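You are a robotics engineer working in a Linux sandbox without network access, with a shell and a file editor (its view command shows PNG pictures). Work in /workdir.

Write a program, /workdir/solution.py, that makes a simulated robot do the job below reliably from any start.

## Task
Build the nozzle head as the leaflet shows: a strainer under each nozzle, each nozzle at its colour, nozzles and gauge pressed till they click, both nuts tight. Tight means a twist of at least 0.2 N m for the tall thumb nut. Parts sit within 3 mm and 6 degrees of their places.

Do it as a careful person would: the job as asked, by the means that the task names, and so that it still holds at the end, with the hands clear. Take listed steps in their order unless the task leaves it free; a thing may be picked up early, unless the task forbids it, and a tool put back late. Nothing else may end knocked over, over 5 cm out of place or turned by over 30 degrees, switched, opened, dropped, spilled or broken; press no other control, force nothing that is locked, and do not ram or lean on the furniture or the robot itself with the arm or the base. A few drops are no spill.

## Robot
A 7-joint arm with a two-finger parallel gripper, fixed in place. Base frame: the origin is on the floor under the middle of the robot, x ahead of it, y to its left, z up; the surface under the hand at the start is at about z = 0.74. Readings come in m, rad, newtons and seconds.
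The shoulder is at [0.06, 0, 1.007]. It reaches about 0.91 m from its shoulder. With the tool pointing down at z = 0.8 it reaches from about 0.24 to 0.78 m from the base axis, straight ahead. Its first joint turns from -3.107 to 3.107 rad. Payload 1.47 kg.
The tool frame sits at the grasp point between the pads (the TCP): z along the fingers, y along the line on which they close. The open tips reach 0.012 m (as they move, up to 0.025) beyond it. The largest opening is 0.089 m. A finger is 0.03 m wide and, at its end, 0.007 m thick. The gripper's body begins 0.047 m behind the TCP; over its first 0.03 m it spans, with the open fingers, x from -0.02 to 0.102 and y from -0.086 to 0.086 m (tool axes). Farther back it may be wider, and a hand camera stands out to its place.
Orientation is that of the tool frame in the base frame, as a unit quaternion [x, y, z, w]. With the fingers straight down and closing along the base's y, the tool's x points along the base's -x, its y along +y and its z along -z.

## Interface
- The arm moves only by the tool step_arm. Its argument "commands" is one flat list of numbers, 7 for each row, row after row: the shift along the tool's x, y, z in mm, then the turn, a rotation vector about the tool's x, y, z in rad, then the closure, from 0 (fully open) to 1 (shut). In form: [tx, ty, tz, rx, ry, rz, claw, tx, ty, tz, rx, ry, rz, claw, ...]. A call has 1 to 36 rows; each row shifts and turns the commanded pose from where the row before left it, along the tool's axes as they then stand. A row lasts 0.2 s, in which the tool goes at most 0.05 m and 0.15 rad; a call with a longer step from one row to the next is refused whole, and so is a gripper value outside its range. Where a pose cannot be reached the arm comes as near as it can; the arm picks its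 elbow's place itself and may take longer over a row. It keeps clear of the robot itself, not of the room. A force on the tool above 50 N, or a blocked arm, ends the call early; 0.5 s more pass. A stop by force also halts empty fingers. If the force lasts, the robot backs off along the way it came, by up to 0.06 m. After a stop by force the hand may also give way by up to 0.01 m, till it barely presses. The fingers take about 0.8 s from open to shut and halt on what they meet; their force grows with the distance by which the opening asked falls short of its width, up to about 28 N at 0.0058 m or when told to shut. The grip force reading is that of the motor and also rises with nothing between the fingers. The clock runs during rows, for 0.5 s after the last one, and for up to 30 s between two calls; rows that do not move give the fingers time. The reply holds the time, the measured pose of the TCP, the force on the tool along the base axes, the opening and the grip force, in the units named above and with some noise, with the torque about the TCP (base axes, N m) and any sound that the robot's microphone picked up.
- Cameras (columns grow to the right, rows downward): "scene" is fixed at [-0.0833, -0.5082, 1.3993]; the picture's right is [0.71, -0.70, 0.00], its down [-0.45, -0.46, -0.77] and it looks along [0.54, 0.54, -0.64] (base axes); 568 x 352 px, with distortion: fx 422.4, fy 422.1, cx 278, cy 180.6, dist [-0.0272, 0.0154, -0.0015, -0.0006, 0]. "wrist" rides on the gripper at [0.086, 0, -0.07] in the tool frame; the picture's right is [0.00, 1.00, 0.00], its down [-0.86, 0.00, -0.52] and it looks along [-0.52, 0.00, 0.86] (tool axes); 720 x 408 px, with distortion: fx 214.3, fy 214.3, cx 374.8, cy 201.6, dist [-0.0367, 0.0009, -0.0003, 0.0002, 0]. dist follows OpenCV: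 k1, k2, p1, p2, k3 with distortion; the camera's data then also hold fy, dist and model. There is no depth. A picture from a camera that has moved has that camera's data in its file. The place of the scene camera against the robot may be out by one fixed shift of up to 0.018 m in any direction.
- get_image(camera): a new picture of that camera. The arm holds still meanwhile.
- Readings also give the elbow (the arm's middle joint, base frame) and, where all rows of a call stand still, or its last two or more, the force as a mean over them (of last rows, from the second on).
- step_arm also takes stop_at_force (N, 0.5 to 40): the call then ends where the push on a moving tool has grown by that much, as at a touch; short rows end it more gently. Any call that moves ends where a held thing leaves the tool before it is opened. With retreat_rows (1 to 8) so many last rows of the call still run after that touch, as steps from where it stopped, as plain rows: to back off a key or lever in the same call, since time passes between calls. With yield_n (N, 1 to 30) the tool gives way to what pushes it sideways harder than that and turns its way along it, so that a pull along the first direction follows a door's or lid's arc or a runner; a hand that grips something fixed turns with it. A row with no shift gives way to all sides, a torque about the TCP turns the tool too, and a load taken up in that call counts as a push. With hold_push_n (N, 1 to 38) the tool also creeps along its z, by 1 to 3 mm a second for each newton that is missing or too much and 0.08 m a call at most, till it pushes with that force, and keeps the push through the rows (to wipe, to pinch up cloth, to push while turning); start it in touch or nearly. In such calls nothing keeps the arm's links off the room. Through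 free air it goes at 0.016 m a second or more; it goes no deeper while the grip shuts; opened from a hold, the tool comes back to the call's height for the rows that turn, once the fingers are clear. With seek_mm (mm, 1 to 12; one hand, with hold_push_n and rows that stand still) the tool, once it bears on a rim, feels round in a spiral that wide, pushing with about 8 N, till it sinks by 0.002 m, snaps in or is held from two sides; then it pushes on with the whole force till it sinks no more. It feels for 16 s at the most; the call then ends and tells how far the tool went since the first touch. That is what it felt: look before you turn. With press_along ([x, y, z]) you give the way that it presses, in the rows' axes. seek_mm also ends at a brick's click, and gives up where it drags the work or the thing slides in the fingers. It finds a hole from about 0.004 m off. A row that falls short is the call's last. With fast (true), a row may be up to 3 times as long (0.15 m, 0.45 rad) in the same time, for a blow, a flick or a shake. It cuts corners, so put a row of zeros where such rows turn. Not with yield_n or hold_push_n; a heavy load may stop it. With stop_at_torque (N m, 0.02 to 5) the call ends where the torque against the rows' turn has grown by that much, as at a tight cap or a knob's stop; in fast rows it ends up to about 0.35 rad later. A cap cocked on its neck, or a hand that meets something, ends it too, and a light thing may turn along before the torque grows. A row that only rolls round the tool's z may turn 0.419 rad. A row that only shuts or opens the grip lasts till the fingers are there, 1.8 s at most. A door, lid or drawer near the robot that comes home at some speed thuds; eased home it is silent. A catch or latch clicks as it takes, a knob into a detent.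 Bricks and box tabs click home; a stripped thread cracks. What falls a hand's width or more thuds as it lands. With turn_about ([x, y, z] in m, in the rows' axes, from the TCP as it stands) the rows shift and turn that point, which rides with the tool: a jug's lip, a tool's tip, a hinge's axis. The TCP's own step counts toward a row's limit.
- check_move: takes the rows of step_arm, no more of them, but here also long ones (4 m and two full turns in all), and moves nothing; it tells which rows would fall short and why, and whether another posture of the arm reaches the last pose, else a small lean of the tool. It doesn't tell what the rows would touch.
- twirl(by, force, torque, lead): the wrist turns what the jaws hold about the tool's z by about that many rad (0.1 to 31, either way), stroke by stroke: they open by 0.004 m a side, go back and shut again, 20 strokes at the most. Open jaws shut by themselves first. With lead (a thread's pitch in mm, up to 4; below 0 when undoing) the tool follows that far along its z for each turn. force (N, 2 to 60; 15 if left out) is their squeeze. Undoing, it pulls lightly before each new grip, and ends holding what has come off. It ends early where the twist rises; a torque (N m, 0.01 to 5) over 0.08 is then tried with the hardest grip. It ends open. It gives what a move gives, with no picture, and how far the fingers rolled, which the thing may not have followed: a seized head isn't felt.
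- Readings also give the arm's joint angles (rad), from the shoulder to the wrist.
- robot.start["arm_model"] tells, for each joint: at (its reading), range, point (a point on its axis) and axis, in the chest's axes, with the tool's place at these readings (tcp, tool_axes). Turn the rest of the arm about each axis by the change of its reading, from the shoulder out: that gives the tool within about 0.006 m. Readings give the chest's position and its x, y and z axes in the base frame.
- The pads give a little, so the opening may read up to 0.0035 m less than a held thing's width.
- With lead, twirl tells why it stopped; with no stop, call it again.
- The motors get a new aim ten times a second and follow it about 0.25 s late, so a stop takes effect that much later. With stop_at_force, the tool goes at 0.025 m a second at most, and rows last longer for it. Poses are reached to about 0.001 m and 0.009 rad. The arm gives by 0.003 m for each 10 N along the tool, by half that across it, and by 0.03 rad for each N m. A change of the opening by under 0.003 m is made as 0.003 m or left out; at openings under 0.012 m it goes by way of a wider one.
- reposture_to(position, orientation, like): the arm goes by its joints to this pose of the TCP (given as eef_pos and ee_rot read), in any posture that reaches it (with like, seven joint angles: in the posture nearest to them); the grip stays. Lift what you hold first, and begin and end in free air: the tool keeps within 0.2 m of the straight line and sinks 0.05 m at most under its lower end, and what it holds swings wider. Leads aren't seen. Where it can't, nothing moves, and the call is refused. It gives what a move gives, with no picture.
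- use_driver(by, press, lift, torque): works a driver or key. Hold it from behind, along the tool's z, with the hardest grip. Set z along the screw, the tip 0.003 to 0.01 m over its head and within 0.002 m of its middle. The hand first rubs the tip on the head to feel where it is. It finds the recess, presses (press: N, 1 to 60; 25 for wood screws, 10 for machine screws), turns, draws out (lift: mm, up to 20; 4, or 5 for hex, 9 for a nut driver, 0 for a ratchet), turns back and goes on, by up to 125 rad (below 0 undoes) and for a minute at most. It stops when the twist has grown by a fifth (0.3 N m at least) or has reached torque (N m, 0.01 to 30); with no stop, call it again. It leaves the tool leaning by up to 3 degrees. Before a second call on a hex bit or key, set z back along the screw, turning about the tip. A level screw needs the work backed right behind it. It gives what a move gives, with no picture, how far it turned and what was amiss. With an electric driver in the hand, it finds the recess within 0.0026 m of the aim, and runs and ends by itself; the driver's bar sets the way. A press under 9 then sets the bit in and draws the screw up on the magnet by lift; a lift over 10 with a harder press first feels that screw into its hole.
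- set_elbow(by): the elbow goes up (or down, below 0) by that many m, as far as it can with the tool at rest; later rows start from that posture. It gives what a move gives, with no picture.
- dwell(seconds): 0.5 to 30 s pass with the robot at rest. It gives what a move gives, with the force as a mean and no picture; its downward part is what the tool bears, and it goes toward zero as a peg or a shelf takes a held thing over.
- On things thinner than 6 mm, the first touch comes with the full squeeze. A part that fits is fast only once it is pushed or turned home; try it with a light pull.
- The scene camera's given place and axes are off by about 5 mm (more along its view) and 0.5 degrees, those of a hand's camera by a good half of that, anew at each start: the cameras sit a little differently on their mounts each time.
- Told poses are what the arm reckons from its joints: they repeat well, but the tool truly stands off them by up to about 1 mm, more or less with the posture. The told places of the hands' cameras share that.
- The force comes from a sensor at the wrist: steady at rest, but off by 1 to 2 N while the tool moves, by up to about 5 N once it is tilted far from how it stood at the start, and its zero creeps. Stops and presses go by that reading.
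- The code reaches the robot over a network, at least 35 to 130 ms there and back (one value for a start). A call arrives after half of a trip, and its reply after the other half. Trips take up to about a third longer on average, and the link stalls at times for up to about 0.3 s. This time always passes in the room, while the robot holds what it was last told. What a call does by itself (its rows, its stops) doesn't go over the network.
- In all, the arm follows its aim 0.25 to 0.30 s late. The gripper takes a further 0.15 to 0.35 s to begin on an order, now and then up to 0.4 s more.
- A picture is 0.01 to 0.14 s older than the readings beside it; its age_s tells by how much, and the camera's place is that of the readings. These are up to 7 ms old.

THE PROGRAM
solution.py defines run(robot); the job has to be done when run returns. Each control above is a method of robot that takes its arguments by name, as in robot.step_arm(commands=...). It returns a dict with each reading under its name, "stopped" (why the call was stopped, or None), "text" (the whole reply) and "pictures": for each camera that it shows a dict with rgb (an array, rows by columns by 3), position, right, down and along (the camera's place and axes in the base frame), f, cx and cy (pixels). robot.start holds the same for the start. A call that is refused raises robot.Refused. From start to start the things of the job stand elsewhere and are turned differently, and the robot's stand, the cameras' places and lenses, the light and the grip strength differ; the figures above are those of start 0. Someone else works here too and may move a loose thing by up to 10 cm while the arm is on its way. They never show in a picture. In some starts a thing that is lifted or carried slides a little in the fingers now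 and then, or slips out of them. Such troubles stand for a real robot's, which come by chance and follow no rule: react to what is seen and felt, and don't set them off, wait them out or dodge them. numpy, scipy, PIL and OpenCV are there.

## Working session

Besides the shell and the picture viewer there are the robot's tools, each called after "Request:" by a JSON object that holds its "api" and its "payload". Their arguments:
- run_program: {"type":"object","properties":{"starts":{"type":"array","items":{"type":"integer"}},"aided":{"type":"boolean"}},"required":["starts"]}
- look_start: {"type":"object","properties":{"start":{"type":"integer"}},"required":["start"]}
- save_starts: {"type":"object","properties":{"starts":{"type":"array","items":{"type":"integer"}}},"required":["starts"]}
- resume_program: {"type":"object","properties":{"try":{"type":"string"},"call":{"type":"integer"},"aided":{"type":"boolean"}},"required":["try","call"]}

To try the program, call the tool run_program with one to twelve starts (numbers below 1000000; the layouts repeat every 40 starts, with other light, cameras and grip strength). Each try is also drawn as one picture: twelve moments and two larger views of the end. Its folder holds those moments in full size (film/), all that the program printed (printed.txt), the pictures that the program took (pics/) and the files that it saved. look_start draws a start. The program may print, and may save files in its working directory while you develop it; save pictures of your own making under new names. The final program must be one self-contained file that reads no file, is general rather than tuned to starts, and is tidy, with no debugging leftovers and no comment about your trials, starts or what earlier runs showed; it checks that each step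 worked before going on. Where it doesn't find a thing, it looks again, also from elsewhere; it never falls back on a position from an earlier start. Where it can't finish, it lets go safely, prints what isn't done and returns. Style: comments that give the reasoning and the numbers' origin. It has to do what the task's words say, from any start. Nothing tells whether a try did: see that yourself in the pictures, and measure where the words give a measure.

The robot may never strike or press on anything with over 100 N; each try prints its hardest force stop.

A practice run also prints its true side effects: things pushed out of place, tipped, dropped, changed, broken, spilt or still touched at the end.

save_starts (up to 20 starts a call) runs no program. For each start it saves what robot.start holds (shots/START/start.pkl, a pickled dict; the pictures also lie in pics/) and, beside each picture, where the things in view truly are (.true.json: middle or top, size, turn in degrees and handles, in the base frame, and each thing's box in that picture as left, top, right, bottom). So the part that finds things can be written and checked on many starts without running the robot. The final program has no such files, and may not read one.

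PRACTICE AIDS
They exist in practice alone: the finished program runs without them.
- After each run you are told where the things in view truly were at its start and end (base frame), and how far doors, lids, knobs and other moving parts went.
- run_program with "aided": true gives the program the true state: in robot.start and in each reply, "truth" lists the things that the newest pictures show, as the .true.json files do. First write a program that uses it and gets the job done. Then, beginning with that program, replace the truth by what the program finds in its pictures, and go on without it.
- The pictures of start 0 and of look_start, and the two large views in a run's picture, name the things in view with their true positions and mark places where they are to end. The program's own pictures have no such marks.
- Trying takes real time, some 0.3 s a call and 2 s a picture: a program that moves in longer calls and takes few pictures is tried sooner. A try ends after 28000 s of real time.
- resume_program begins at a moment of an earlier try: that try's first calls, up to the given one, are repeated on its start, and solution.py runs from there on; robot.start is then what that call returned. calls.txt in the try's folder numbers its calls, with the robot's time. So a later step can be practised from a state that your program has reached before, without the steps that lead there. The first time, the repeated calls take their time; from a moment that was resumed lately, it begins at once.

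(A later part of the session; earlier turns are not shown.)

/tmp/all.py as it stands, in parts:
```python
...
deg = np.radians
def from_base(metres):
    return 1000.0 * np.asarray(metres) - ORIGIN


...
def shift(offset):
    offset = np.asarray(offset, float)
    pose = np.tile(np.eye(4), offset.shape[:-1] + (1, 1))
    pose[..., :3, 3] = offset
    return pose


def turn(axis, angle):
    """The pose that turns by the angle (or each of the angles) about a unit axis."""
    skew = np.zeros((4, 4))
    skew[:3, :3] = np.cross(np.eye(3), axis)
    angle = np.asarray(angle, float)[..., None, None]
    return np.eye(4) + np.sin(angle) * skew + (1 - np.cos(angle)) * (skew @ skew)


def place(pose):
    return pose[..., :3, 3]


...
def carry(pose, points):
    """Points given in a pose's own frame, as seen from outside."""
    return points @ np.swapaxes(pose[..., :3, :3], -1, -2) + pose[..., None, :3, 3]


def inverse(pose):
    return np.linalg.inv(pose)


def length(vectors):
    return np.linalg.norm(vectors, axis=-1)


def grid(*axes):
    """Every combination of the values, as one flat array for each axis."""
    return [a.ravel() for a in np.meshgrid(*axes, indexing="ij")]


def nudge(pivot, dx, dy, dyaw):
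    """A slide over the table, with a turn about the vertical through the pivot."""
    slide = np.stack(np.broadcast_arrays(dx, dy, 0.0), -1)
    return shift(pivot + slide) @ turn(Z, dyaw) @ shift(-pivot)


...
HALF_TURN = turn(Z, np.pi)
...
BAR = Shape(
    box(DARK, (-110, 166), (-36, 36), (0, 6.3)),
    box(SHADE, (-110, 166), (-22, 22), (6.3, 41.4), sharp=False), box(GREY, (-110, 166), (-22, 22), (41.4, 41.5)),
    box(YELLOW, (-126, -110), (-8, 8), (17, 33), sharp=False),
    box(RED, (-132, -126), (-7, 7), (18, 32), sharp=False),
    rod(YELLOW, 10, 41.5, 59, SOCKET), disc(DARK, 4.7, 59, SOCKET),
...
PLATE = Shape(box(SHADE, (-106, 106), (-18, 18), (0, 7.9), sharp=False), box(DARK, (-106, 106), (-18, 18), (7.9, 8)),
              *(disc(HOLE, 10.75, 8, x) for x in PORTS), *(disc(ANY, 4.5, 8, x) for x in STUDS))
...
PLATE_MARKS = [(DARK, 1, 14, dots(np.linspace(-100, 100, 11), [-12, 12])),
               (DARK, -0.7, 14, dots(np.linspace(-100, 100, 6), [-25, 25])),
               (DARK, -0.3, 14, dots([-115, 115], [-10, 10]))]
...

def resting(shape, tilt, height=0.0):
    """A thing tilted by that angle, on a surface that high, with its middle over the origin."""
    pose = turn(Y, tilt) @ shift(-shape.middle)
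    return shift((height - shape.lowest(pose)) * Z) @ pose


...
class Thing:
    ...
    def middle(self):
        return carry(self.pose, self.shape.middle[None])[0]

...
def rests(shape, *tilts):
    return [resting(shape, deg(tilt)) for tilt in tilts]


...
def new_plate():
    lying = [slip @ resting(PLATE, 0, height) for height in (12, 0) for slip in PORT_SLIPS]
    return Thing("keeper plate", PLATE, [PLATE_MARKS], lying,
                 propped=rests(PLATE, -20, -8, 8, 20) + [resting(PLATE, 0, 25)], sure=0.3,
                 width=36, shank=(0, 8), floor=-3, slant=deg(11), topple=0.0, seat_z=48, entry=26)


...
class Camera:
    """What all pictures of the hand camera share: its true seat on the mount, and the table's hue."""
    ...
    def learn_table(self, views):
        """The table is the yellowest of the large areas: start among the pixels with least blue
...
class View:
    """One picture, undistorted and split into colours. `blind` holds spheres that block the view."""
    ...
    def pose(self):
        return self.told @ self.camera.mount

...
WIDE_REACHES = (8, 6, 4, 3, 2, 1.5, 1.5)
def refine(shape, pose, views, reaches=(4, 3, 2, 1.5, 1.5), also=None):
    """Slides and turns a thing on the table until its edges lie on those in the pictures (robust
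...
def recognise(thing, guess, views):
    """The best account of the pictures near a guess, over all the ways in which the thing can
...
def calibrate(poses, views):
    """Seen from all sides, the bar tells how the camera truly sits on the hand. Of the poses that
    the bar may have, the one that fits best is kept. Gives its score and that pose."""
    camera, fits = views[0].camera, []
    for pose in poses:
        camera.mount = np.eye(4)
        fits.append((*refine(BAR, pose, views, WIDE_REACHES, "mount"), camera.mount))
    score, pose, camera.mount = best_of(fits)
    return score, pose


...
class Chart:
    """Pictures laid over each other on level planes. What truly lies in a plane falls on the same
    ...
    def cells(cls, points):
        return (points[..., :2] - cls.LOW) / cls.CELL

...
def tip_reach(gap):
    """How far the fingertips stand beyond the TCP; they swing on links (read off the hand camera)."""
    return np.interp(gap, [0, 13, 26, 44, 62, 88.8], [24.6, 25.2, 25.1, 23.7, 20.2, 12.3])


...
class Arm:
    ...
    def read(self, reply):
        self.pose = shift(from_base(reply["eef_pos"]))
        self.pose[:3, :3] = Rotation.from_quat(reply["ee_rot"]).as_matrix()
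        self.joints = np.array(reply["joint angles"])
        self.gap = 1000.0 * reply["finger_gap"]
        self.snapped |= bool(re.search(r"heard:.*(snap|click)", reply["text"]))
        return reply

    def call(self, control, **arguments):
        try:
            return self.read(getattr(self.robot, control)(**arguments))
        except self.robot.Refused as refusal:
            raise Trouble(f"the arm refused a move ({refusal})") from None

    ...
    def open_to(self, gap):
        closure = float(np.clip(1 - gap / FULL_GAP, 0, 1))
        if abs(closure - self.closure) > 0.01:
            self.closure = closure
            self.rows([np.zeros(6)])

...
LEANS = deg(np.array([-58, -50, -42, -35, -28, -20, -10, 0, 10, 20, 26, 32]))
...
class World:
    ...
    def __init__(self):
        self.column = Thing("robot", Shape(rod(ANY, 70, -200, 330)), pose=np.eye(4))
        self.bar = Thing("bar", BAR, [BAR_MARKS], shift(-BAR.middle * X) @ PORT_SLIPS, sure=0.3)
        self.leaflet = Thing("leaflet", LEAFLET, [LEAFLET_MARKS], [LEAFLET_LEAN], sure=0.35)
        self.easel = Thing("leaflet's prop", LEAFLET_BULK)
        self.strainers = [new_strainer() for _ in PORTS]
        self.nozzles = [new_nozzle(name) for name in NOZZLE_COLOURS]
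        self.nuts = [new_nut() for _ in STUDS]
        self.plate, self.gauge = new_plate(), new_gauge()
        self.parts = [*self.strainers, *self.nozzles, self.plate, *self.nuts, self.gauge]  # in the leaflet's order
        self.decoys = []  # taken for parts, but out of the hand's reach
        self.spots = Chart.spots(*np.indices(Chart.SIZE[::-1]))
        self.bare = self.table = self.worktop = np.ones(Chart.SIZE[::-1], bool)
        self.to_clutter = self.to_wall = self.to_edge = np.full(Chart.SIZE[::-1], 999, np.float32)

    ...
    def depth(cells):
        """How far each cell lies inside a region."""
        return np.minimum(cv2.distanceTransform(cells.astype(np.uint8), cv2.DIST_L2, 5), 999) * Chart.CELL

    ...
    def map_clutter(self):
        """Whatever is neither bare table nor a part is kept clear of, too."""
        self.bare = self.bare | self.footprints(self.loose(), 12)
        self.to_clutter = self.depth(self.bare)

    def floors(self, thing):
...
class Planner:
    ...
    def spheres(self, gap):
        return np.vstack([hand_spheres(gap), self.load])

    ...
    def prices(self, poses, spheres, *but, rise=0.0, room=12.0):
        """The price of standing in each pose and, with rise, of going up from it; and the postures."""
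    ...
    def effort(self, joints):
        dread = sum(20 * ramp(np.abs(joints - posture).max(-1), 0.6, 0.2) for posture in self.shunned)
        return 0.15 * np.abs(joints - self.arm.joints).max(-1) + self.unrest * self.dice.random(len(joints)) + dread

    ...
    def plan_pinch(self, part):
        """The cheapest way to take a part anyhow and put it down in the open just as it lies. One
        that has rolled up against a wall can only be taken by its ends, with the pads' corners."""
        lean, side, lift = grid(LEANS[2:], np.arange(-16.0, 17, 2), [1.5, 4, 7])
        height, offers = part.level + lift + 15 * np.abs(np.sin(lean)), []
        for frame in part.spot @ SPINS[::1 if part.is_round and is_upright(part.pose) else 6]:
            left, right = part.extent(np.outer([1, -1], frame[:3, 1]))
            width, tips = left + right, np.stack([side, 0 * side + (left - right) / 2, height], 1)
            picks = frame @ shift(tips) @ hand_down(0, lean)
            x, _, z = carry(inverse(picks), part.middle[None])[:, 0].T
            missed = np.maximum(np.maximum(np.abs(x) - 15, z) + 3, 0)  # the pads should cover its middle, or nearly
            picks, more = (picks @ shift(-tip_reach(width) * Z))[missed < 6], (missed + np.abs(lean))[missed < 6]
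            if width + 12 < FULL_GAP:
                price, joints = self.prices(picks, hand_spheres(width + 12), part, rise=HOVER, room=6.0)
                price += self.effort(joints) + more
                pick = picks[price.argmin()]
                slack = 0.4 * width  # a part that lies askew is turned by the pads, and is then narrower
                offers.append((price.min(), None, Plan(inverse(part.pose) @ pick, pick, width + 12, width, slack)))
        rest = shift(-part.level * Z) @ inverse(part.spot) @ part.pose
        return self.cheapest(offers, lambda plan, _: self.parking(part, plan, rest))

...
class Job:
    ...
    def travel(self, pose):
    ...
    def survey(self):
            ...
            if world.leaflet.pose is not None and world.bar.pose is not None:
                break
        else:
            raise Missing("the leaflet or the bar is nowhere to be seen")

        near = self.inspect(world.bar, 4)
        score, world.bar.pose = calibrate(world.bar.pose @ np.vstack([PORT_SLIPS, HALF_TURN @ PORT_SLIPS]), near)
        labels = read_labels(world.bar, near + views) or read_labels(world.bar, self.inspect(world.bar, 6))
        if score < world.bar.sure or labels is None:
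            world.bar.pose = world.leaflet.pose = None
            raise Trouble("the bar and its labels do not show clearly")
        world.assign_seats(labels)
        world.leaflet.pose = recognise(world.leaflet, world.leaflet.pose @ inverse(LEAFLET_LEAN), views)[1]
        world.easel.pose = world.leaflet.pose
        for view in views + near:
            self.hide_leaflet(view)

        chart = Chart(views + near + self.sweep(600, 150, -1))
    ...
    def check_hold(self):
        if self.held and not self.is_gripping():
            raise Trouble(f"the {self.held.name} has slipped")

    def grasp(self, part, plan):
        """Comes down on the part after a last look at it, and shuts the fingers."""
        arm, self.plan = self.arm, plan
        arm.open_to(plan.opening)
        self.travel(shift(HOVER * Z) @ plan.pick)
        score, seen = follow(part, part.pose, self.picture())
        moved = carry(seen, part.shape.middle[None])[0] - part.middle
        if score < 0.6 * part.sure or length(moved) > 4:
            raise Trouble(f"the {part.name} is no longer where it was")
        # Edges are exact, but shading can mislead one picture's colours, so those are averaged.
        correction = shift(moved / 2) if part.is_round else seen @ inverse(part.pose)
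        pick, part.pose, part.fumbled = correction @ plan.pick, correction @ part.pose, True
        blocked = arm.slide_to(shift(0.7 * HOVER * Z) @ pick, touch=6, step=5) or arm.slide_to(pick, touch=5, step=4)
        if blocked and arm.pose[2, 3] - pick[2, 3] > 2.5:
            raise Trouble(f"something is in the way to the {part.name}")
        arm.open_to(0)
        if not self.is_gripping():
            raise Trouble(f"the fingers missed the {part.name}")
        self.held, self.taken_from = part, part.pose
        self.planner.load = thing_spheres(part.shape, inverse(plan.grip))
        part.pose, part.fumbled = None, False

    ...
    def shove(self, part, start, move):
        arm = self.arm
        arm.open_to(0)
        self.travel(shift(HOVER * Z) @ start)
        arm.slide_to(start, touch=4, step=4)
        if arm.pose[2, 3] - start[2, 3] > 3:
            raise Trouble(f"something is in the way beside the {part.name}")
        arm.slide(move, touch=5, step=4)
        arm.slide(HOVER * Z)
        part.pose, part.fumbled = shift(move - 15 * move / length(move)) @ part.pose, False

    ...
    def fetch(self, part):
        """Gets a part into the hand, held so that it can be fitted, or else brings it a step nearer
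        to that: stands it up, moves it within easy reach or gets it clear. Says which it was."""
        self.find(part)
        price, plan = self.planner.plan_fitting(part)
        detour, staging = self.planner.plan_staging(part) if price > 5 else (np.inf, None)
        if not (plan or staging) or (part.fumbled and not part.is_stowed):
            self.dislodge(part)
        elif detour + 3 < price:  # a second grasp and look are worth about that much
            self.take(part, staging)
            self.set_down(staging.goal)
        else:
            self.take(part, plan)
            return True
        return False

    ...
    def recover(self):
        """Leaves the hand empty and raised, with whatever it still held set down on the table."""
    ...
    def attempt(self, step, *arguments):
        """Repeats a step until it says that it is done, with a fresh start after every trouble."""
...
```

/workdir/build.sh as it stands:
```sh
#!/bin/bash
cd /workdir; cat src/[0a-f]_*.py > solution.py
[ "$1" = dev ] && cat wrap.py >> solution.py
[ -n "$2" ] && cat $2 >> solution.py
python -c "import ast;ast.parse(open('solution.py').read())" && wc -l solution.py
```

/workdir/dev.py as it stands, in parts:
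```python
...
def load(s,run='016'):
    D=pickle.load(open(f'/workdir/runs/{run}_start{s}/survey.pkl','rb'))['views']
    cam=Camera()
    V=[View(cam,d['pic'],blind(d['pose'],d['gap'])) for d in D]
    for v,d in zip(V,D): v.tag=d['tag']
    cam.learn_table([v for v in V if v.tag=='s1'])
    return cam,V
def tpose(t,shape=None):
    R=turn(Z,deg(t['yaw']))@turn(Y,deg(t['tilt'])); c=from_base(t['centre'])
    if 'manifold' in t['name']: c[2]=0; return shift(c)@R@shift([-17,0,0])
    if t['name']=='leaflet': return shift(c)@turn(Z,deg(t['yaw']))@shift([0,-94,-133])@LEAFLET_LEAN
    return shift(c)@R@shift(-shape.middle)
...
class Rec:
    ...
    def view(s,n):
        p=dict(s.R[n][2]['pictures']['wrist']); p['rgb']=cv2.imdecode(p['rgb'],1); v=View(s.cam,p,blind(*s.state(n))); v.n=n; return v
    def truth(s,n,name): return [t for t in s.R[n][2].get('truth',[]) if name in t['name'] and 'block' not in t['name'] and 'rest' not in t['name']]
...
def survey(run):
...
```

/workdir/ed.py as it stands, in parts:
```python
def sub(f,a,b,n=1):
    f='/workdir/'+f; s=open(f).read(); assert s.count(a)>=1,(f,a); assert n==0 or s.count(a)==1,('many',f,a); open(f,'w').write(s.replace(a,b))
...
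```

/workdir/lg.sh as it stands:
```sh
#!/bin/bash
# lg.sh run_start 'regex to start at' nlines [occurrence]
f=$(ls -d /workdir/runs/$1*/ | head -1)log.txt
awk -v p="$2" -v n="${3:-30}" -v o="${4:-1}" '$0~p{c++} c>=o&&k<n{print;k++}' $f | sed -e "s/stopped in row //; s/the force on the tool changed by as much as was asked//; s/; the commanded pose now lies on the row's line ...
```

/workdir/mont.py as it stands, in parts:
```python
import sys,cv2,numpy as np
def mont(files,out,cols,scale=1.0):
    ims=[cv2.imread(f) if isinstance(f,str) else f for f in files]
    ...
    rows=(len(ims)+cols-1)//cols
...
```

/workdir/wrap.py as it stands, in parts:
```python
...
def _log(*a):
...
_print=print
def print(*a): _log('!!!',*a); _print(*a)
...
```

View /workdir/o.png

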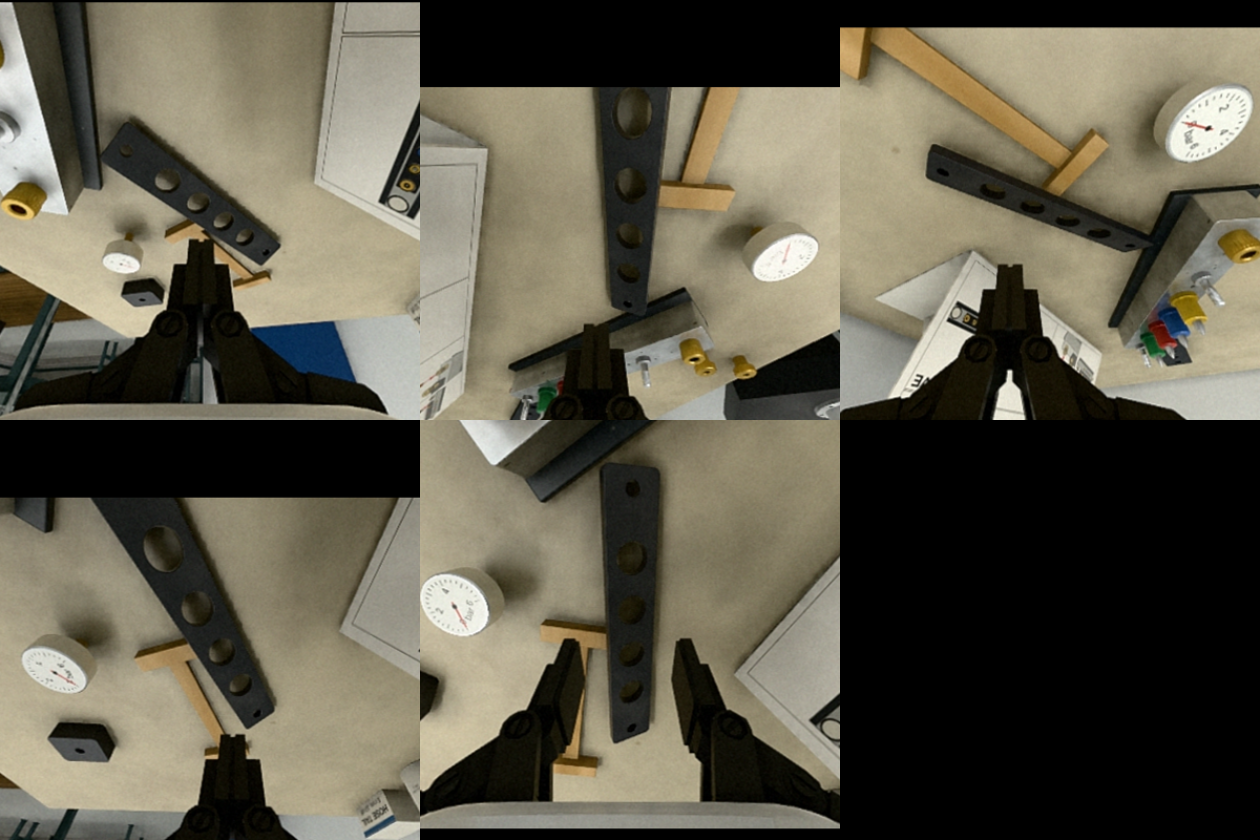

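```bash
cd /workdir; ./lg.sh 030_start151 '===== red' 105 | grep -v -E "refresh|let go|touch above|after seek" | cut -c1-150; cat chaos.py
```

```text
[167 269s] ===== red nozzle -18.0
[173 276s] recognise red nozzle f0 0.73 at [246. 373. 11.] tilt 97 err [-0.4 0.3 0.1] ttilt 98 dyaw 2.0
[173 276s] recognise yellow nozzle f0 0.72 at [318. 402. 11.] tilt 97 err [-0.5 0.6 0.1] ttilt 98 dyaw -0.8
[173 276s] plan_fitting inf None
[173 276s] plan_staging 7.8 (0, 0)
[177 288s] follow red nozzle 0.73 moved [-0.2 -0.3 0. ] at [245. 373. 11.] tilt 97 err [-0.7 0.1 0.1] ttilt 98 dyaw 0.5
[181 294s] lift [ 75. -27. 40.]
[187 306s] stop3 | row 6: [] z 31.4 gap 20.0 F [ 0. -0. 0.]
[189 309s] ===== red nozzle -18.0
[195 315s] recognise red nozzle f0 0.77 at [259. 507. 11.] tilt 97 err [-1.4 0.2 0.1] ttilt 98 dyaw -61.0
[195 315s] plan_fitting inf None
[195 315s] plan_staging 4.1 (20, -58)
[199 326s] follow red nozzle 0.71 moved [ 1. -0.2 0. ] at [260. 507. 11.] tilt 97 err [-0.4 -0.1 0.1] ttilt 98 dyaw -62.5
[203 332s] lift [ 75. -27. 40.]
[205 335s] reposture_to {} | the held thing left the tool [] z 80.6 gap 0.0 F [-1. -0. 0.]
[205 335s] !!! Trying again: the red nozzle has slipped.
[205 335s] recover
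[206 337s] ===== red nozzle -18.0
[212 343s] recognise red nozzle f0 0.37 at [365. 462. 11.] tilt 97 err [-11.5 11.2 0.1] ttilt 98 dyaw -24.9
[212 343s] recognise red nozzle f0 0.74 at [375. 451. 11.] tilt 97 err [-0.6 0.3 0.1] ttilt 98 dyaw 112.3
[212 343s] recognise yellow nozzle f0 0.64 at [317. 402. 11.] tilt 97 err [-1.8 0.6 0.1] ttilt 98 dyaw 3.4
[212 343s] plan_fitting inf None
[212 343s] plan_staging 6.4 (20, -58)
[216 354s] follow red nozzle 0.73 moved [0. 0.8 0. ] at [375. 452. 11.] tilt 97 err [-0.6 1.1 0.1] ttilt 98 dyaw 111.8
[218 358s] stop5 | row 8: [] z 44.2 gap 33.6 F [-0. 1. 1.]
[218 358s] !!! Trying again: something is in the way to the red nozzle.
[218 358s] recover
[219 360s] ===== red nozzle -18.0
[226 368s] recognise red nozzle f0 0.72 at [376. 452. 11.] tilt 97 err [-0.1 0.7 0.1] ttilt 98 dyaw 113.1
[226 368s] recognise red nozzle f16 0.25 at [381. 455. 20.] tilt 97 err [5. 4.5 8.8] ttilt 98 dyaw 120.2
[226 368s] plan_fitting inf None
[226 368s] plan_staging 6.9 (20, -54)
[226 368s] PINCH 7.3 (43, 0)
[230 380s] follow red nozzle 0.78 moved [-0.5 -0.5 0. ] at [375. 451. 11.] tilt 97 err [-0.6 0.2 0.1] ttilt 98 dyaw 111.5
[234 387s] lift [ 0. 0. 40.]
[238 395s] stop3 | row 4: [] z 36.9 gap 28.0 F [0. 0. 1.]
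[240 398s] ===== red nozzle -18.0
[247 406s] recognise red nozzle f0 0.69 at [263. 511. 11.] tilt 97 err [-0.2 0.9 0.1] ttilt 99 dyaw 128.3
[247 406s] plan_fitting inf None
[247 406s] plan_staging 4.4 (20, -58)
[251 417s] follow red nozzle 0.69 moved [-0.5 -0.5 0. ] at [262. 510. 11.] tilt 97 err [-0.7 0.4 0.1] ttilt 99 dyaw 125.7
[255 423s] lift [ 75. -27. 40.]
[262 437s] ===== red nozzle -18.0
[271 448s] recognise red nozzle f0 0.68 at [249. 510. 21.] tilt 0 err [-0.7 0.3 -0.5] ttilt 0
[271 448s] recognise red nozzle f0 0.68 at [249. 510. 21.] tilt 0 err [-0.7 0.3 -0.5] ttilt 0
[271 448s] plan_fitting 1.4 (0, 0)
[275 454s] follow red nozzle 0.72 moved [1. 0. 0.] at [250. 510. 21.] tilt 0 err [ 0.3 0.3 -0.5] ttilt 0
[279 460s] lift [ 75. -27. 40.]
[283 466s] follow bar 0.53 moved [-0.6 -0.4 0. ] at [384. 91. 36.] tilt 0 err [-0.4 -0.2 0.5] ttilt 0 dyaw -0.0
[283 466s] height_on_seat strainer -18.0 0 [0.56, 0.24, -0.2, -0.05]
[285 472s] stop3 | row 13: [] z 82.4 gap 20.0 F [-1. 1. 0.]
[286 475s] step_arm {'hold_push_n': 23} | None ['heard: snap'] z 73.1 gap 20.0 F [-11. -0. 23.]
[288 480s] ===== green nozzle -54.0
[295 489s] recognise green nozzle f0 0.74 at [242. 283. 11.] tilt 97 err [-0.9 0.3 0.1] ttilt 98 dyaw 1.1
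[295 489s] plan_fitting inf None
[295 489s] plan_staging 7.9 (0, 0)
[299 498s] follow green nozzle 0.74 moved [-0. 0.3 0. ] at [242. 284. 11.] tilt 97 err [-0.9 0.6 0.1] ttilt 98 dyaw 1.1
[303 504s] lift [80. 0. 40.]
[308 515s] stop3 | row 7: [] z 32.0 gap 20.0 F [-0. -0. 1.]
[310 518s] ===== green nozzle -54.0
[316 524s] recognise green nozzle f0 0.71 at [266. 293. 11.] tilt 97 err [-0.5 0.5 0.1] ttilt 98 dyaw 79.9
[316 524s] recognise green nozzle f0 0.71 at [266. 293. 11.] tilt 97 err [-0.5 0.5 0.1] ttilt 98 dyaw 80.1
[316 524s] plan_fitting inf None
[316 524s] plan_staging 3.9 (-58, 31)
[321 539s] follow green nozzle 0.70 moved [-0.2 0.2 0. ] at [265. 293. 11.] tilt 97 err [-0.7 0.8 0.1] ttilt 98 dyaw 80.1
[325 546s] lift [80. 0. 40.]
[332 560s] ===== green nozzle -54.0
[338 565s] recognise green nozzle f0 0.72 at [262. 290. 21.] tilt 0 err [ 0.1 0.8 -0.5] ttilt 0
[338 565s] plan_fitting 1.4 (0, 0)
[342 570s] follow green nozzle 0.73 moved [ 0.5 -0.8 0. ] at [263. 289. 21.] tilt 0 err [ 0.6 0. -0.5] ttilt 0
[346 576s] lift [75. 27. 40.]
[347 578s] step_arm {} | row 8: the held thing left the tool [] z 76.3 gap 0.0 F [-0. -0. 0.]
[347 578s] !!! Trying again: the green nozzle has slipped.
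[347 578s] recover
[348 580s] ===== green nozzle -54.0
[354 586s] recognise green nozzle f0 0.67 at [298. 303. 21.] tilt 0 err [-0.5 -0.4 -0.5] ttilt 0
[354 586s] recognise green nozzle f0 0.67 at [298. 302. 21.] tilt 0 err [-0.5 -0.7 -0.5] ttilt 0
[354 586s] recognise yellow nozzle f0 0.66 at [318. 402. 11.] tilt 97 err [-0.6 0.6 0.1] ttilt 98 dyaw 0.4
[354 586s] plan_fitting 1.6 (0, 0)
[358 593s] follow green nozzle 0.72 moved [-0.5 0.8 0. ] at [297. 303. 21.] tilt 0 err [-1. 0.1 -0.5] ttilt 0
[362 599s] lift [38. 14. 40.]
[368 607s] follow bar 0.42 moved [0.3 0.2 0. ] at [384. 91. 36.] tilt 0 err [-0.1 0.1 0.5] ttilt 0 dyaw 0.0
[368 607s] height_on_seat strainer -54.0 0 [0.54, 0.26, -0.1, -0.34]
[370 614s] stop3 | row 14: [] z 82.4 gap 20.0 F [-0. -0. 1.]
[371 617s] step_arm {'hold_push_n': 23} | None ['heard: snap'] z 73.3 gap 20.0 F [-9. -4. 22.]

# ---- dev: drops on purpose, to practise the recoveries ----
_CH={'n':0,'done':set(),'rng':None}
_travel=Job.travel
def _chaos(job,pose):
    part=job.held
    if _CH['rng'] is None: _CH['rng']=np.random.default_rng(int(abs(job.world.column.pose[0,0]*1e5*job.arm.kinematics.zero[6]))+int(_tm.time())%1000)
    rng=_CH['rng']
    if part and _CH.get('on') and id(part) not in _CH['done'] and _CH['n']<3 and rng.random()<{'plate':.7,'nut':.3,'gauge':.4,'nozzle':.06,'strainer':.15}[part.name.split()[-1]]:
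        _CH['done'].add(id(part)); _CH['n']+=1
        stops=job.planner.route(pose)
        for j,s in stops[:-1]: job.arm.swing(j,s)
        f=min(1,rng.uniform(.15,1.15)); j=job.arm.joints+f*(stops[-1][0]-job.arm.joints)
        job.arm.swing(j,job.arm.kinematics.forward(j[None])[0][0])
        _log('DROP',part.name,'f %.2f'%f,place(job.arm.pose).round(0))
        job.arm.open_to(part.width+8); job.arm.open_to(0); job.check_hold()
    _travel(job,pose)
Job.travel=_chaos
```

```bash
cd /workdir; export OMP_NUM_THREADS=1 OPENBLAS_NUM_THREADS=1; cat > t98.py <<'E'
# dataset: calibration views + guess from every logged survey
from dev import *
import re
D=[]
for d in sorted(glob.glob('runs/02[678]_start*')+glob.glob('runs/030_start*')):
    L=open(d+'/log.txt').read().splitlines()
    R=[r for r in pickle.load(open(d+'/rec.pkl','rb')) if not isinstance(r[2],str)]
    r=Rec.__new__(Rec); r.R=R; r.cam=Camera(); r.pics=[n for n,x in enumerate(R) if x[0]=='get_image']
    r.cam.learn_table([r.view(n) for n in r.pics[:10]])
    for k,l in enumerate(L):
        if 'calib' in l:
            n2=int(l[1:4]); n1=int(L[k-1][1:4]); g=eval(L[k-1].split('bar ')[1])[0]
            ns=[n for n in r.pics if n1<n<=n2][:4]
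            b=[t for n in ns for t in r.truth(n,'manifold')]
            if not b: continue
            V=[r.view(n) for n in ns]
            D.append(dict(run=d[5:],views=V,true=tpose(b[0]),g=g,sc=float(l.split('calib ')[1][:4])))
            print(d[5:],len(V),(np.array(g[1:3])-from_base(b[0]['centre'])[:2]).round(0),l[13:])
import copyreg
pickle.dump([{**d,'views':[(v.lens,v.told,v.rgb,v.clear,v.past_hand) for v in d['views']]} for d in D],open('calib.pkl','wb'))
E
python t98.py | cut -c1-110
```

```text
026_start10 4 [ 1. -3.] calib 0.65 [-0.3  5.7 -1.4] moved [-1.  3.  0.]
026_start12 4 [5. 6.] calib 0.71 [-1.1 -2.3  4.1] moved [-5. -5.  0.]
026_start13 4 [0. 2.] calib 0.69 [ 2.4  1.2 -2. ] moved [-2. -2.  0.]
026_start14 4 [2. 1.] calib 0.82 [-0.3 -0.4  3.2] moved [-2. -1.  0.]
026_start15 4 [ 4. -2.] calib 0.57 [0.2 4.2 1.1] moved [-3.  2.  0.]
026_start16 4 [0. 0.] calib 0.67 [-1.2  1.1 -5.7] moved [ 1. -0.  0.]
026_start18 4 [0. 0.] calib 0.77 [ 0.   0.3 -0.9] moved [-0. -0.  0.]
026_start21 4 [ 3. -1.] calib 0.72 [1.9 2.3 5.6] moved [-3.  0.  0.]
026_start22 4 [ 1. -1.] calib 0.73 [-0.8  2.2  4. ] moved [-1.  1.  0.]
026_start23 4 [ 0. -2.] calib 0.78 [ 0.2  3.1 -3. ] moved [-0.  2.  0.]
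026_start8 4 [ 2. -1.] calib 0.71 [ 1.7  2.  -9.6] moved [-1.  1.  0.]
026_start9 4 [ 1. -2.] calib 0.85 [0.4 0.3 1.4] moved [-1.  1.  0.]
027_start10 4 [ 1. -3.] calib 0.66 [-0.1  4.8 -0.8] moved [-2.  4.  0.]
027_start13 4 [0. 2.] calib 0.67 [ 2.   1.4 -2.2] moved [-1. -1.  0.]
027_start16 4 [0. 0.] calib 0.60 [-1.1  1.2 -5.5] moved [ 1. -0.  0.]
027_start24 4 [-1. -5.] calib 0.72 [-3.2  0.1 -4.1] moved [2. 4. 0.]
027_start25 4 [3. 2.] calib 0.81 [ 1.5 -0.3  0.1] moved [-3. -1.  0.]
027_start29 4 [ 1. -1.] calib 0.83 [-0.4  1.1 -2.7] moved [-0.  0.  0.]
027_start30 4 [ 2. -5.] calib 0.79 [-0.4  3.1 -3.4] moved [-1.  4.  0.]
027_start31 4 [-1.  1.] calib 0.73 [ 0.1 -0.2 -5.3] moved [-0. -1.  0.]
027_start32 4 [ 0. -2.] calib 0.76 [-0.7  1.6 -2.5] moved [-0.  3.  0.]
027_start34 4 [ 1. -3.] calib 0.60 [-1.9  1.4  2.8] moved [-0.  3.  0.]
027_start37 4 [ 3. -1.] calib 0.80 [1.1 0.9 2.3] moved [-2.  1.  0.]
027_start38 4 [-2. -1.] calib 0.76 [-1.   0.5 -1.1] moved [2. 0. 0.]
028_start100 4 [-1.  1.] calib 0.76 [0.5 0.6 0.4] moved [-0. -1.  0.]
028_start101 4 [8. 1.] calib 0.83 [5.1 4.2 0.6] moved [-8. -2.  0.]
028_start102 4 [0. 1.] calib 0.78 [-1.2  0.1 -0.4] moved [-0. -1.  0.]
028_start103 4 [-1. -3.] calib 0.76 [-1.   1.7  3. ] moved [1. 3. 0.]
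028_start104 4 [0. 1.] calib 0.67 [ 1.9 -0.6 -6.3] moved [-0. -1.  0.]
028_start105 4 [4. 0.] calib 0.84 [1.7 0.  6.1] moved [-5.  0.  0.]
028_start106 4 [2. 3.] calib 0.74 [ 1.3  0.6 -2.9] moved [-1. -2.  0.]
028_start107 4 [ 0. -2.] calib 0.83 [ 0.1  0.4 -4.1] moved [1. 2. 0.]
028_start108 4 [-1. -3.] calib 0.81 [-2.1  1.4 -4. ] moved [0. 3. 0.]
028_start109 4 [ 4. -1.] calib 0.80 [3.4 1.8 0.1] moved [-4. -0.  0.]
028_start113 4 [0. 5.] calib 0.80 [ 0.8 -1.8 -3.2] moved [-1. -4.  0.]
028_start115 4 [-1.  0.] calib 0.78 [ 1.4 -1.4  3.6] moved [1. 0. 0.]
030_start121 4 [6. 0.] calib 0.80 [-0.1  0.8 12.4] moved [-5.  1.  0.]
030_start132 4 [ 30. -22.] calib 0.60 [0.  2.5 1.6] moved [-30.  23.   0.]
030_start133 4 [0. 2.] calib 0.66 [ 0.4  1.  -1.4] moved [-0. -2.  0.]
030_start134 4 [8. 2.] calib 0.20 [-4.4  0.8  3.3] moved [ 1. -2.  0.]
030_start134 4 [8. 2.] calib 0.21 [-0.4  2.7  5.1] moved [ 21. -27.   0.]
030_start134 4 [8. 2.] calib 0.20 [ 3.3 -1.1  1.5] moved [-1.  0.  0.]
030_start134 4 [8. 2.] calib 0.71 [2.6 3.8 7.2] moved [-8. -2.  0.]
030_start135 4 [ 3. -1.] calib 0.75 [0.8 3.3 1. ] moved [-3.  1.  0.]
030_start136 4 [-2. -4.] calib 0.64 [-1.7  1.9  3.1] moved [2. 3. 0.]
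030_start137 4 [-5.  0.] calib 0.65 [-0.7 -0.4 -5.9] moved [4. 0. 0.]
030_start138 4 [3. 1.] calib 0.77 [1.6 1.1 3.5] moved [-3. -1.  0.]
030_start139 4 [0. 4.] calib 0.69 [ 1.2 -2.8 -2.9] moved [ 0. -4.  0.]
030_start150 4 [0. 1.] calib 0.75 [-0.5 -1.9  0.9] moved [ 0. -2.  0.]
030_start151 4 [2. 4.] calib 0.65 [ 1.8  0.3 -5.4] moved [-2. -3.  0.]
030_start152 4 [-2.  5.] calib 0.84 [ 1.7 -2.7  2. ] moved [ 2. -5.  0.]
```

```bash
cd /workdir; export OMP_NUM_THREADS=1 OPENBLAS_NUM_THREADS=1; cat > t99.py <<'E'
from dev import *
import sys
D=pickle.load(open('calib.pkl','rb'))
def mk(d,cam,extra=np.eye(4)):
    V=[]
    for lens,told,rgb,clear,ph in d['views']:
        v=View.__new__(View); v.camera=cam; v.lens=lens; v.told=told@extra; v.rgb=rgb; v.clear=clear; v.past_hand=ph; V.append(v)
    return V
if __name__=='__main__':
    rng=np.random.default_rng(int(sys.argv[1]))
    S={'old':WIDE_REACHES,'14':(14,10,*WIDE_REACHES),'20':(20,16,12,10,*WIDE_REACHES),'16x':(16,14,12,10,8,*WIDE_REACHES),'24':(24,20,16,13,10,*WIDE_REACHES)}
    res={k:[] for k in S}
    for d in D[int(sys.argv[1])%2::2]:
        cam=Camera(); V=mk(d,cam); sc,pose=refine(BAR,d['true'],V,(14,10,*WIDE_REACHES),'mount'); m=cam.mount
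        if sc<.5: print('bad ref',d['run'],sc); continue
        for rep in range(2):
            err=shift(rng.normal(0,[4,4,7])); err[:3,:3]=Rotation.from_rotvec(rng.normal(0,.006,3)).as_matrix()
            V=mk(d,cam,m@inverse(err)); g=nudge(place(pose),*rng.normal(0,[5,5,.01]))@pose
            for k,re_ in S.items():
                cam.mount=np.eye(4); s,p=refine(BAR,g,V,re_,'mount'); res[k].append((s,length(place(p)-place(pose))))
    for k,r in res.items():
        r=np.array(r); ok=r[:,1]<1.5; print(k,len(r),'ok',ok.sum(),'min ok score %.2f'%r[ok,0].min(),'bad scores',np.sort(r[~ok,0])[::-1][:8])
E
(time python t99.py 0 > a.txt) 2>&1 | grep real & python t99.py 1 > b.txt; wait; cat a.txt b.txt
```

```text
real	4m46.248s
old 52 ok 36 min ok score 0.58 bad scores [0.3  0.27 0.26 0.24 0.23 0.23 0.2  0.18]
14 52 ok 49 min ok score 0.58 bad scores [0.29 0.18 0.14]
20 52 ok 51 min ok score 0.57 bad scores [0.14]
16x 52 ok 50 min ok score 0.58 bad scores [0.29 0.14]
24 52 ok 52 min ok score 0.58 bad scores []
old 50 ok 42 min ok score 0.58 bad scores [0.33 0.21 0.2  0.14 0.14 0.11 0.08 0.06]
14 50 ok 49 min ok score 0.58 bad scores [0.28]
20 50 ok 50 min ok score 0.58 bad scores []
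16x 50 ok 49 min ok score 0.58 bad scores [0.28]
24 50 ok 50 min ok score 0.58 bad scores []
```

```bash
cd /workdir; export OMP_NUM_THREADS=1 OPENBLAS_NUM_THREADS=1; cat ed.py; cat src/d_arm.py | sed -n 1,181p
```

```text
def sub(f,a,b,n=1):
    f='/workdir/'+f; s=open(f).read(); assert s.count(a)>=1,(f,a); assert n==0 or s.count(a)==1,('many',f,a); open(f,'w').write(s.replace(a,b))
A,B,C,D,E,F=('src/a_geometry.py','src/b_things.py','src/c_vision.py','src/d_arm.py','src/e_world.py','src/f_job.py')

# ----------------------------------------------------------------------------------------------
# The arm
# ----------------------------------------------------------------------------------------------

FULL_GAP = 88.8
CAMERA = np.array([86.0, 0.0, -70.0])


class Trouble(Exception):
    """A step did not work out; the caller looks again and tries anew, or gives up."""


class Missing(Exception):
    """The job cannot be finished."""


def tip_reach(gap):
    """How far the fingertips stand beyond the TCP; they swing on links (read off the hand camera)."""
    return np.interp(gap, [0, 13, 26, 44, 62, 88.8], [24.6, 25.2, 25.1, 23.7, 20.2, 12.3])


def hand_spheres(gap):
    """The hand as rows of x, y, z and radius in the tool frame: the data sheet's sizes, and the
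    camera, its stalk and the box opposite as the scene camera shows them."""
    tip, pad = tip_reach(gap), gap / 2
    spheres = [(92, 0, -81, 21), (60, 0, -110, 12), (-45, 0, -112, 22), (-45, 0, -140, 22),
               (0, 0, -135, 42), (0, 0, -180, 45), (0, 0, -220, 48)]
    for side in (1, -1):
        spheres += [(x, side * (pad + y), tip, 0) for x in (-15, 15) for y in (0, 7)]
        spheres += [(x, side * (pad + 3.5), tip - z, 3.5) for x in (-11.5, -4, 4, 11.5) for z in (3.5, 12)]
        spheres += [(x, side * (pad + 5.5), tip - z, 5.5) for x in (-9.5, 0, 9.5) for z in (23, 33)]
        spheres += [(x, side * (pad + 9), tip - 46, 9) for x in (-7, 7)]
        spheres += [(0, side * (pad + 17), tip - 63, 15), (0, side * (45 + pad / 2), -64, 18),
                    (0, side * 12, -68, 22), (0, side * 35, -68, 22), (0, side * 18, -100, 33)]
    return np.array(spheres, float)


def thing_spheres(shape, pose):
    """Spheres along a thing's longest side that roughly cover it."""
    size = shape.high - shape.low
    radius = np.sort(size)[1] / 2
    along = np.linspace(-1, 1, int(size.max() / radius) + 1) * (size.max() / 2 - 0.7 * radius)
    centres = shape.middle + np.outer(along, np.eye(3)[size.argmax()])
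    return np.c_[carry(pose, centres), np.full(len(along), 1.1 * radius)]


class Kinematics:
    """The arm's model from robot.start, for stacks of postures."""

    def __init__(self, start):
        model, chest = start["arm_model"], np.array(start["chest axes"]).T
        base = np.array(start["chest position"])
        self.zero = np.array(model["at"])
        self.limits = np.array(model["range"])
        self.points = from_base(np.array(model["point"]) @ chest.T + base)
        self.axes = np.array(model["axis"]) @ chest.T
        self.axes /= length(self.axes)[:, None]
        self.tool = shift(from_base(chest @ model["tcp"] + base))
        self.tool[:3, :3] = Rotation.from_matrix(chest @ np.array(model["tool_axes"]).T).as_matrix()

    def forward(self, joints):
        """The tool's poses, and a point on each joint's axis with that axis."""
        link, points, axes = np.tile(np.eye(4), (len(joints), 1, 1)), [], []
        for point, axis, angle in zip(self.points, self.axes, (joints - self.zero).T):
            points.append(link[:, :3, :3] @ point + place(link))
            axes.append(link[:, :3, :3] @ axis)
            link = link @ shift(point) @ turn(axis, angle) @ shift(-point)
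        return link @ self.tool, np.stack(points, 1), np.stack(axes, 1)

    def solve(self, poses):
        """Postures for the poses, and which of them are sound. The elbow stays straight up (third
        joint at 0), except that it swings aside where the wrist cannot roll far enough."""
        bearing = heading(place(poses))
        roll = wrap(bearing - heading(poses[:, :3, 1]) - np.pi / 2)
        swing = -1.1 * np.sign(roll) * ramp(np.abs(roll), 2.7, np.pi)
        joints = np.tile([0.0, 0.3, 0.0, 1.9, 0.0, 1.0, 0.0], (len(poses), 1))
        joints[:, 0], joints[:, 2], joints[:, 6] = bearing - 0.8 * swing, swing, roll + 0.5 * swing
        lever = 300.0  # mm of miss that count as much as one radian
        for _ in range(25):
            tool, points, axes = self.forward(joints)
            twist = Rotation.from_matrix(poses[:, :3, :3] @ np.swapaxes(tool[:, :3, :3], 1, 2)).as_rotvec()
            miss = np.hstack([(place(poses) - place(tool)) / lever, twist])
            if length(miss).max() < 1e-4:
                break
            rates = np.concatenate([np.cross(axes, place(tool)[:, None] - points) / lever, axes], 2)
            rates[:, 2] = 0
            normal = np.swapaxes(rates, 1, 2) @ rates + 1e-3 * np.eye(6)
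            step = (rates @ np.linalg.solve(normal, miss[..., None]))[..., 0]
            joints += step / np.maximum(1, np.abs(step).max(1, keepdims=True) / 0.4)
        joints[:, 6] = wrap(joints[:, 6])
        # Near a stop of the roll, a stretched elbow or a straight wrist, the arm swings its elbow
        # about on its own, so such postures are left out.
        low, high = self.limits.T + [[0.03], [-0.03]]
        low[[3, 4, 5, 6]], high[[4, 6]] = (0.55, -1.9, 0.25, -2.8), (1.9, 2.8)
        return joints, (length(miss) < 1e-3) & ((joints > low) & (joints < high)).all(1)


class Arm:
    """The robot's controls in this file's units. Rows are relative to the commanded pose, which
    is therefore tracked as `aim`, beside the measured `pose`."""

    def __init__(self, robot):
        self.robot = robot
        self.kinematics = Kinematics(robot.start)
        self.closure, self.snapped = 0.0, False
        self.read(robot.start)
        self.aim = self.pose

    def read(self, reply):
        self.pose = shift(from_base(reply["eef_pos"]))
        self.pose[:3, :3] = Rotation.from_quat(reply["ee_rot"]).as_matrix()
        self.joints = np.array(reply["joint angles"])
        self.gap = 1000.0 * reply["finger_gap"]
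        self.snapped |= bool(re.search(r"heard:.*(snap|click)", reply["text"]))
        return reply

    def call(self, control, **arguments):
        try:
            return self.read(getattr(self.robot, control)(**arguments))
        except self.robot.Refused as refusal:
            raise Trouble(f"the arm refused a move ({refusal})") from None

    def rows(self, moves, **options):
        commands = [float(value) for move in moves for value in (*move, self.closure)]
        reply = self.call("step_arm", commands=commands, **options)
        self.aim = shift(place(self.pose) - place(self.aim)) @ self.aim
        return reply

    def slide(self, offset, yaw=0.0, touch=None, step=15.0):
        """A straight move, with a turn about the vertical. With touch (N) it ends on contact.
        Says whether it was cut short."""
        count = int(np.clip(np.ceil(max(length(offset) / step, abs(yaw) / 0.1)), 1, 36))
        shares = np.linspace(0, 1, count + 1)
        poses = shift(np.outer(shares, offset)) @ nudge(place(self.aim), 0, 0, yaw * shares) @ self.aim
        steps = inverse(poses[:-1]) @ poses[1:]
        moves = np.hstack([place(steps), Rotation.from_matrix(steps[:, :3, :3]).as_rotvec()])
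        self.aim = poses[-1]
        return bool(self.rows(moves, **({"stop_at_force": touch} if touch else {}))["stopped"])

    def slide_to(self, pose, **options):
        """Goes by the measured pose, which takes out the arm's standing error."""
        yaw = wrap(heading(pose[:3, 1]) - heading(self.pose[:3, 1]))
        return self.slide(place(pose) - place(self.pose), yaw, **options)

    def push_down(self, force, seconds, **options):
        down = self.aim[:3, :3].T @ -Z
        return self.rows([np.zeros(6)] * int(5 * seconds), hold_push_n=force,
                         press_along=down.tolist(), **options)

    def open_to(self, gap):
        closure = float(np.clip(1 - gap / FULL_GAP, 0, 1))
        if abs(closure - self.closure) > 0.01:
            self.closure = closure
            self.rows([np.zeros(6)])

    def twirl(self, **options):
        reply = self.call("twirl", **options)
        self.aim, self.closure = self.pose, float(np.clip(1 - self.gap / FULL_GAP, 0, 1))
        return reply

    def swing(self, joints, pose, hop=1.0):
        """A move by the joints. Long ones are refused, so they go in hops of so many radians (more
        for the roll), and in shorter ones after a refusal. Says whether the hand got there."""
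        hops = int(np.ceil((np.abs(joints - self.joints) / [1, 1, 1, 1, 1, 1, 1.7]).max() / hop + 1e-6))
        postures = np.linspace(self.joints, joints, hops + 1)[1:]
        for posture, target in zip(postures, [*self.kinematics.forward(postures)[0][:-1], pose]):
            try:
                reply = self.call("reposture_to", position=((place(target) + ORIGIN) / 1000).tolist(),
                                  orientation=Rotation.from_matrix(target[:3, :3]).as_quat().tolist(),
                                  like=posture.tolist())
            except Trouble:
                if hop < 0.3:
                    raise
                return self.swing(joints, pose, hop / 2)
            self.aim = target
            if reply["stopped"] or length(place(self.pose) - place(target)) > 4:
                self.aim = self.pose
                return False
        return True
```

```bash
cd /workdir; export OMP_NUM_THREADS=1 OPENBLAS_NUM_THREADS=1; cat > e5.py <<'E'
from ed import *
sub(C,'''    the bar may have, the one that fits best is kept. Gives its score and that pose."""''',
'''    the bar may have, the one that fits best is kept. Gives its score and that pose. The camera may
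    be out by 10 mm, which is 20 pixels from this near."""''')
sub(C,'''refine(BAR, pose, views, WIDE_REACHES, "mount")''','''refine(BAR, pose, views, (24, 20, 16, 13, 10, *WIDE_REACHES), "mount")''')
sub(F,'''        if score < world.bar.sure or labels is None:
''','''        if score < 1.5 * world.bar.sure or labels is None:  # all else rests on this fit
''')
sub(B,'''    return Thing("keeper plate", PLATE, [PLATE_MARKS], lying,
                 propped=rests(PLATE, -20, -8, 8, 20) + [resting(PLATE, 0, 25)], sure=0.3,
                 width=36,''','''    propped = rests(PLATE, -20, -8, 8, 20) + [resting(PLATE, 0, 25)]
    propped += [resting(PLATE, deg(roll), axis=X) for roll in (-28, 28)]  # one long edge on its rest
    return Thing("keeper plate", PLATE, [PLATE_MARKS], lying, propped, sure=0.3,
                 width=36,''')
sub(B,'''def resting(shape, tilt, height=0.0):''','''def resting(shape, tilt, height=0.0, axis=Y):''')
sub(B,'''    pose = turn(Y, tilt) @ shift(-shape.middle)''','''    pose = turn(axis, tilt) @ shift(-shape.middle)''')
sub(E,'''        self.to_clutter = self.to_wall = self.to_edge = np.full''','''        self.felt = np.zeros(Chart.SIZE[::-1], np.uint8)
        self.to_clutter = self.to_wall = self.to_edge = np.full''')
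sub(E,'''        self.to_clutter = self.depth(self.bare)
''','''        self.to_clutter = self.depth(self.bare & (self.felt == 0))

    def note_bump(self, tool, gap):
        """Where the fingertips were stopped there is clutter, even if it does not show."""
        for y in np.array([-1, 1]) * (gap / 2 + 3.5):
            corners = carry(tool, np.array([(x, y, tip_reach(gap)) for x in (-15, 15)]))
            cv2.polylines(self.felt, [Chart.cells(corners).round().astype(np.int32)], False, 1)
        self.map_clutter()
''')
sub(E,'''        lean, side, lift = grid(LEANS[2:], np.arange(-16.0, 17, 2), [1.5, 4, 7])
''','''        give = 0 if part.is_round else 40  # the long plate can be taken that far from its middle
        lean, side, lift = grid(LEANS[2:], np.arange(-16.0 - give, 17 + give, 2), [1.5, 4, 7])
''')
sub(E,'''            missed = np.maximum(np.maximum(np.abs(x) - 15, z) + 3, 0)  # the pads should cover its middle, or nearly
            picks, more = (picks @ shift(-tip_reach(width) * Z))[missed < 6], (missed + np.abs(lean))[missed < 6]
''','''            missed = np.maximum(np.maximum(np.abs(x) - 15 - give, z) + 3, 0)  # the pads should cover its middle
            more = missed + np.abs(lean) + np.abs(side) * give / 1000
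            picks, more = (picks @ shift(-tip_reach(width) * Z))[missed < 6], more[missed < 6]
''')
sub(F,'''        if blocked and arm.pose[2, 3] - pick[2, 3] > 2.5:
''','''        if blocked and arm.pose[2, 3] - pick[2, 3] > 2.5:
            self.world.note_bump(arm.pose, arm.gap)
''')
sub(F,'''        if arm.pose[2, 3] - start[2, 3] > 3:
''','''        if arm.pose[2, 3] - start[2, 3] > 3:
            self.world.note_bump(arm.pose, arm.gap)
''')
sub(F,'''(part.fumbled and not part.is_stowed):''','''(part.fumbled and not (part.is_stowed and part.block)):''')
E
python e5.py; cat > t100.py <<'E'
from dev import *
r,w,ch=survey('030_start138')
for grp in ([404,408],[411,415],[425,428],[487,491],[560,563],[566,570],[629,633]):
    V=[r.view(n) for n in r.pics if grp[0]-1<=n<=grp[1]]
    t=r.truth(V[-1].n,'keeper plate')[0]
    w.plate.pose=tpose(t,PLATE); t0=time.time()
    s,p=recognise(w.plate,w.plate.spot,V)
    print([v.n for v in V],'%.2f'%s,carry(p,PLATE.middle[None])[0]-from_base(t['centre']),np.degrees(np.arccos(p[2,2])).round(),t['tilt'],'%.1f'%(time.time()-t0))
E
python t100.py; cat t16.py | head -30
```

```text
[404, 408] 0.42 [ 0.05 -0.42 -0.62] 24.0 24 1.6
[411, 415] 0.57 [-0.34 -0.48 -0.53] 24.0 24 1.7
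[425, 428] 0.37 [ 0.3  -0.46 -0.55] 24.0 24 1.7
[488, 491] 0.29 [ 0.62 -1.05 -6.99] 0.0 24 1.7
[560, 563] 0.39 [ 0.62 -0.42 -0.61] 23.0 24 1.6
[566, 570] 0.21 [ 0.13 -0.32 -0.07] 24.0 24 1.6
[629, 633] 0.41 [ 0.16 -0.18 -0.56] 24.0 24 1.7
from dev import *
import sys
class FakeRobot: pass
def setup(s):
    r=FakeRobot(); r.start=pickle.load(open(f'shots/{s}/start.pkl','rb')); arm=Arm(r); w=World(); T=T0[s]
    pool=list(w.parts); clutter=np.ones(w.table.shape,np.uint8)
    for t in T:
        n=t['name']
        if n=='manifold bar': w.bar.pose=tpose(t)
        elif n=='leaflet': w.leaflet.pose=w.easel.pose=tpose(t)
        elif 'block' in n or 'rest' in n:
            P=shift(from_base(t['centre']))@turn(Z,deg(t['yaw'])); h=np.array(t['size'])*500
            cv2.fillConvexPoly(clutter,cv2.convexHull(Chart.cells(carry(P,np.array(list(itertools.product((1,-1),repeat=3)))*h)).astype(np.int32)),0)
        else:
            for p in pool:
                if p.name in n:
                    t=dict(t); t['tilt']={98:97}.get(t['tilt'],t['tilt']); P=tpose(t,p.shape); 
                    z=p.shape.lowest(P); z=min((0,8,12),key=lambda k:abs(k-z)); p.pose=shift((z-p.shape.lowest(P))*Z)@P; pool.remove(p); break
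    w.bare=clutter>0; w.map_clutter(); w.assign_seats(list(NOZZLE_COLOURS))
    return arm,w,Planner(arm,w)
def lean(P): return int(round(np.degrees(np.arctan2(P[2,0],-P[2,2]))))
if __name__=='__main__':
  for s in map(int,sys.argv[1:]):
    arm,w,pl=setup(s); out=[]; t0=time.time()
    for part in w.parts:
        if part.pose is None: continue
        o=part.name[:2]
        if w.easel.pose is not None and w.footprints([w.easel],10)[tuple(Chart.cells(part.middle).round().astype(int)[::-1])]: o+=' EASEL!'
        for k in range(4):
            c,p=pl.plan_fitting(part)
```

```bash
cd /workdir; cat > chaos3.py <<'E'

# ---- dev: only the plate, dropped again and again around its rest ----
def _build(job):
    job.attempt(job.survey)
    w,arm=job.world,job.arm; part=w.plate; home=part.spot
    rng=np.random.default_rng(int(_tm.time()*1000)%100000)
    for k in range(9):
        n=[0]
        def step():
            n[0]+=1; _log('===== plate round',k,'try',n[0]); part.offered=False
            return job.fetch(part)
        t0=_ST['t']
        job.attempt(step)
        _log('HELD round',k,'tries',n[0],'took %.0f'%(_ST['t']-t0)); _print(f'round {k}: {n[0]} tries')
        if _ST['t']>1350: break
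        try:
            for _ in range(20):
                goal=shift([*rng.normal(0,28,2),rng.uniform(45,130)])@home@turn(Z,rng.normal(0,.35))@shift(-PLATE.middle)
                poses=np.array([goal@job.plan.grip,goal@HALF_TURN@job.plan.grip])
                pr,j=job.planner.prices(poses,job.planner.spheres(36),room=25.); pr=pr+job.planner.effort(j)
                if pr.min()<6: break
            job.travel(poses[pr.argmin()])
            v=np.r_[rng.normal(0,6,2),0,rng.normal(0,.03,3)]
            _log('DROP',place(arm.pose).round(0))
            arm.call('step_arm',commands=[float(x) for c in (1,.5,.5,.5) for x in (*v,c)]); arm.closure=.5; arm.aim=arm.pose
            arm.open_to(0); job.check_hold()
        except Trouble as e: _log('trouble',e)
        job.recover()
Job.build=_build
E
./build.sh dev chaos3.py
```

```text
2079 solution.py
```

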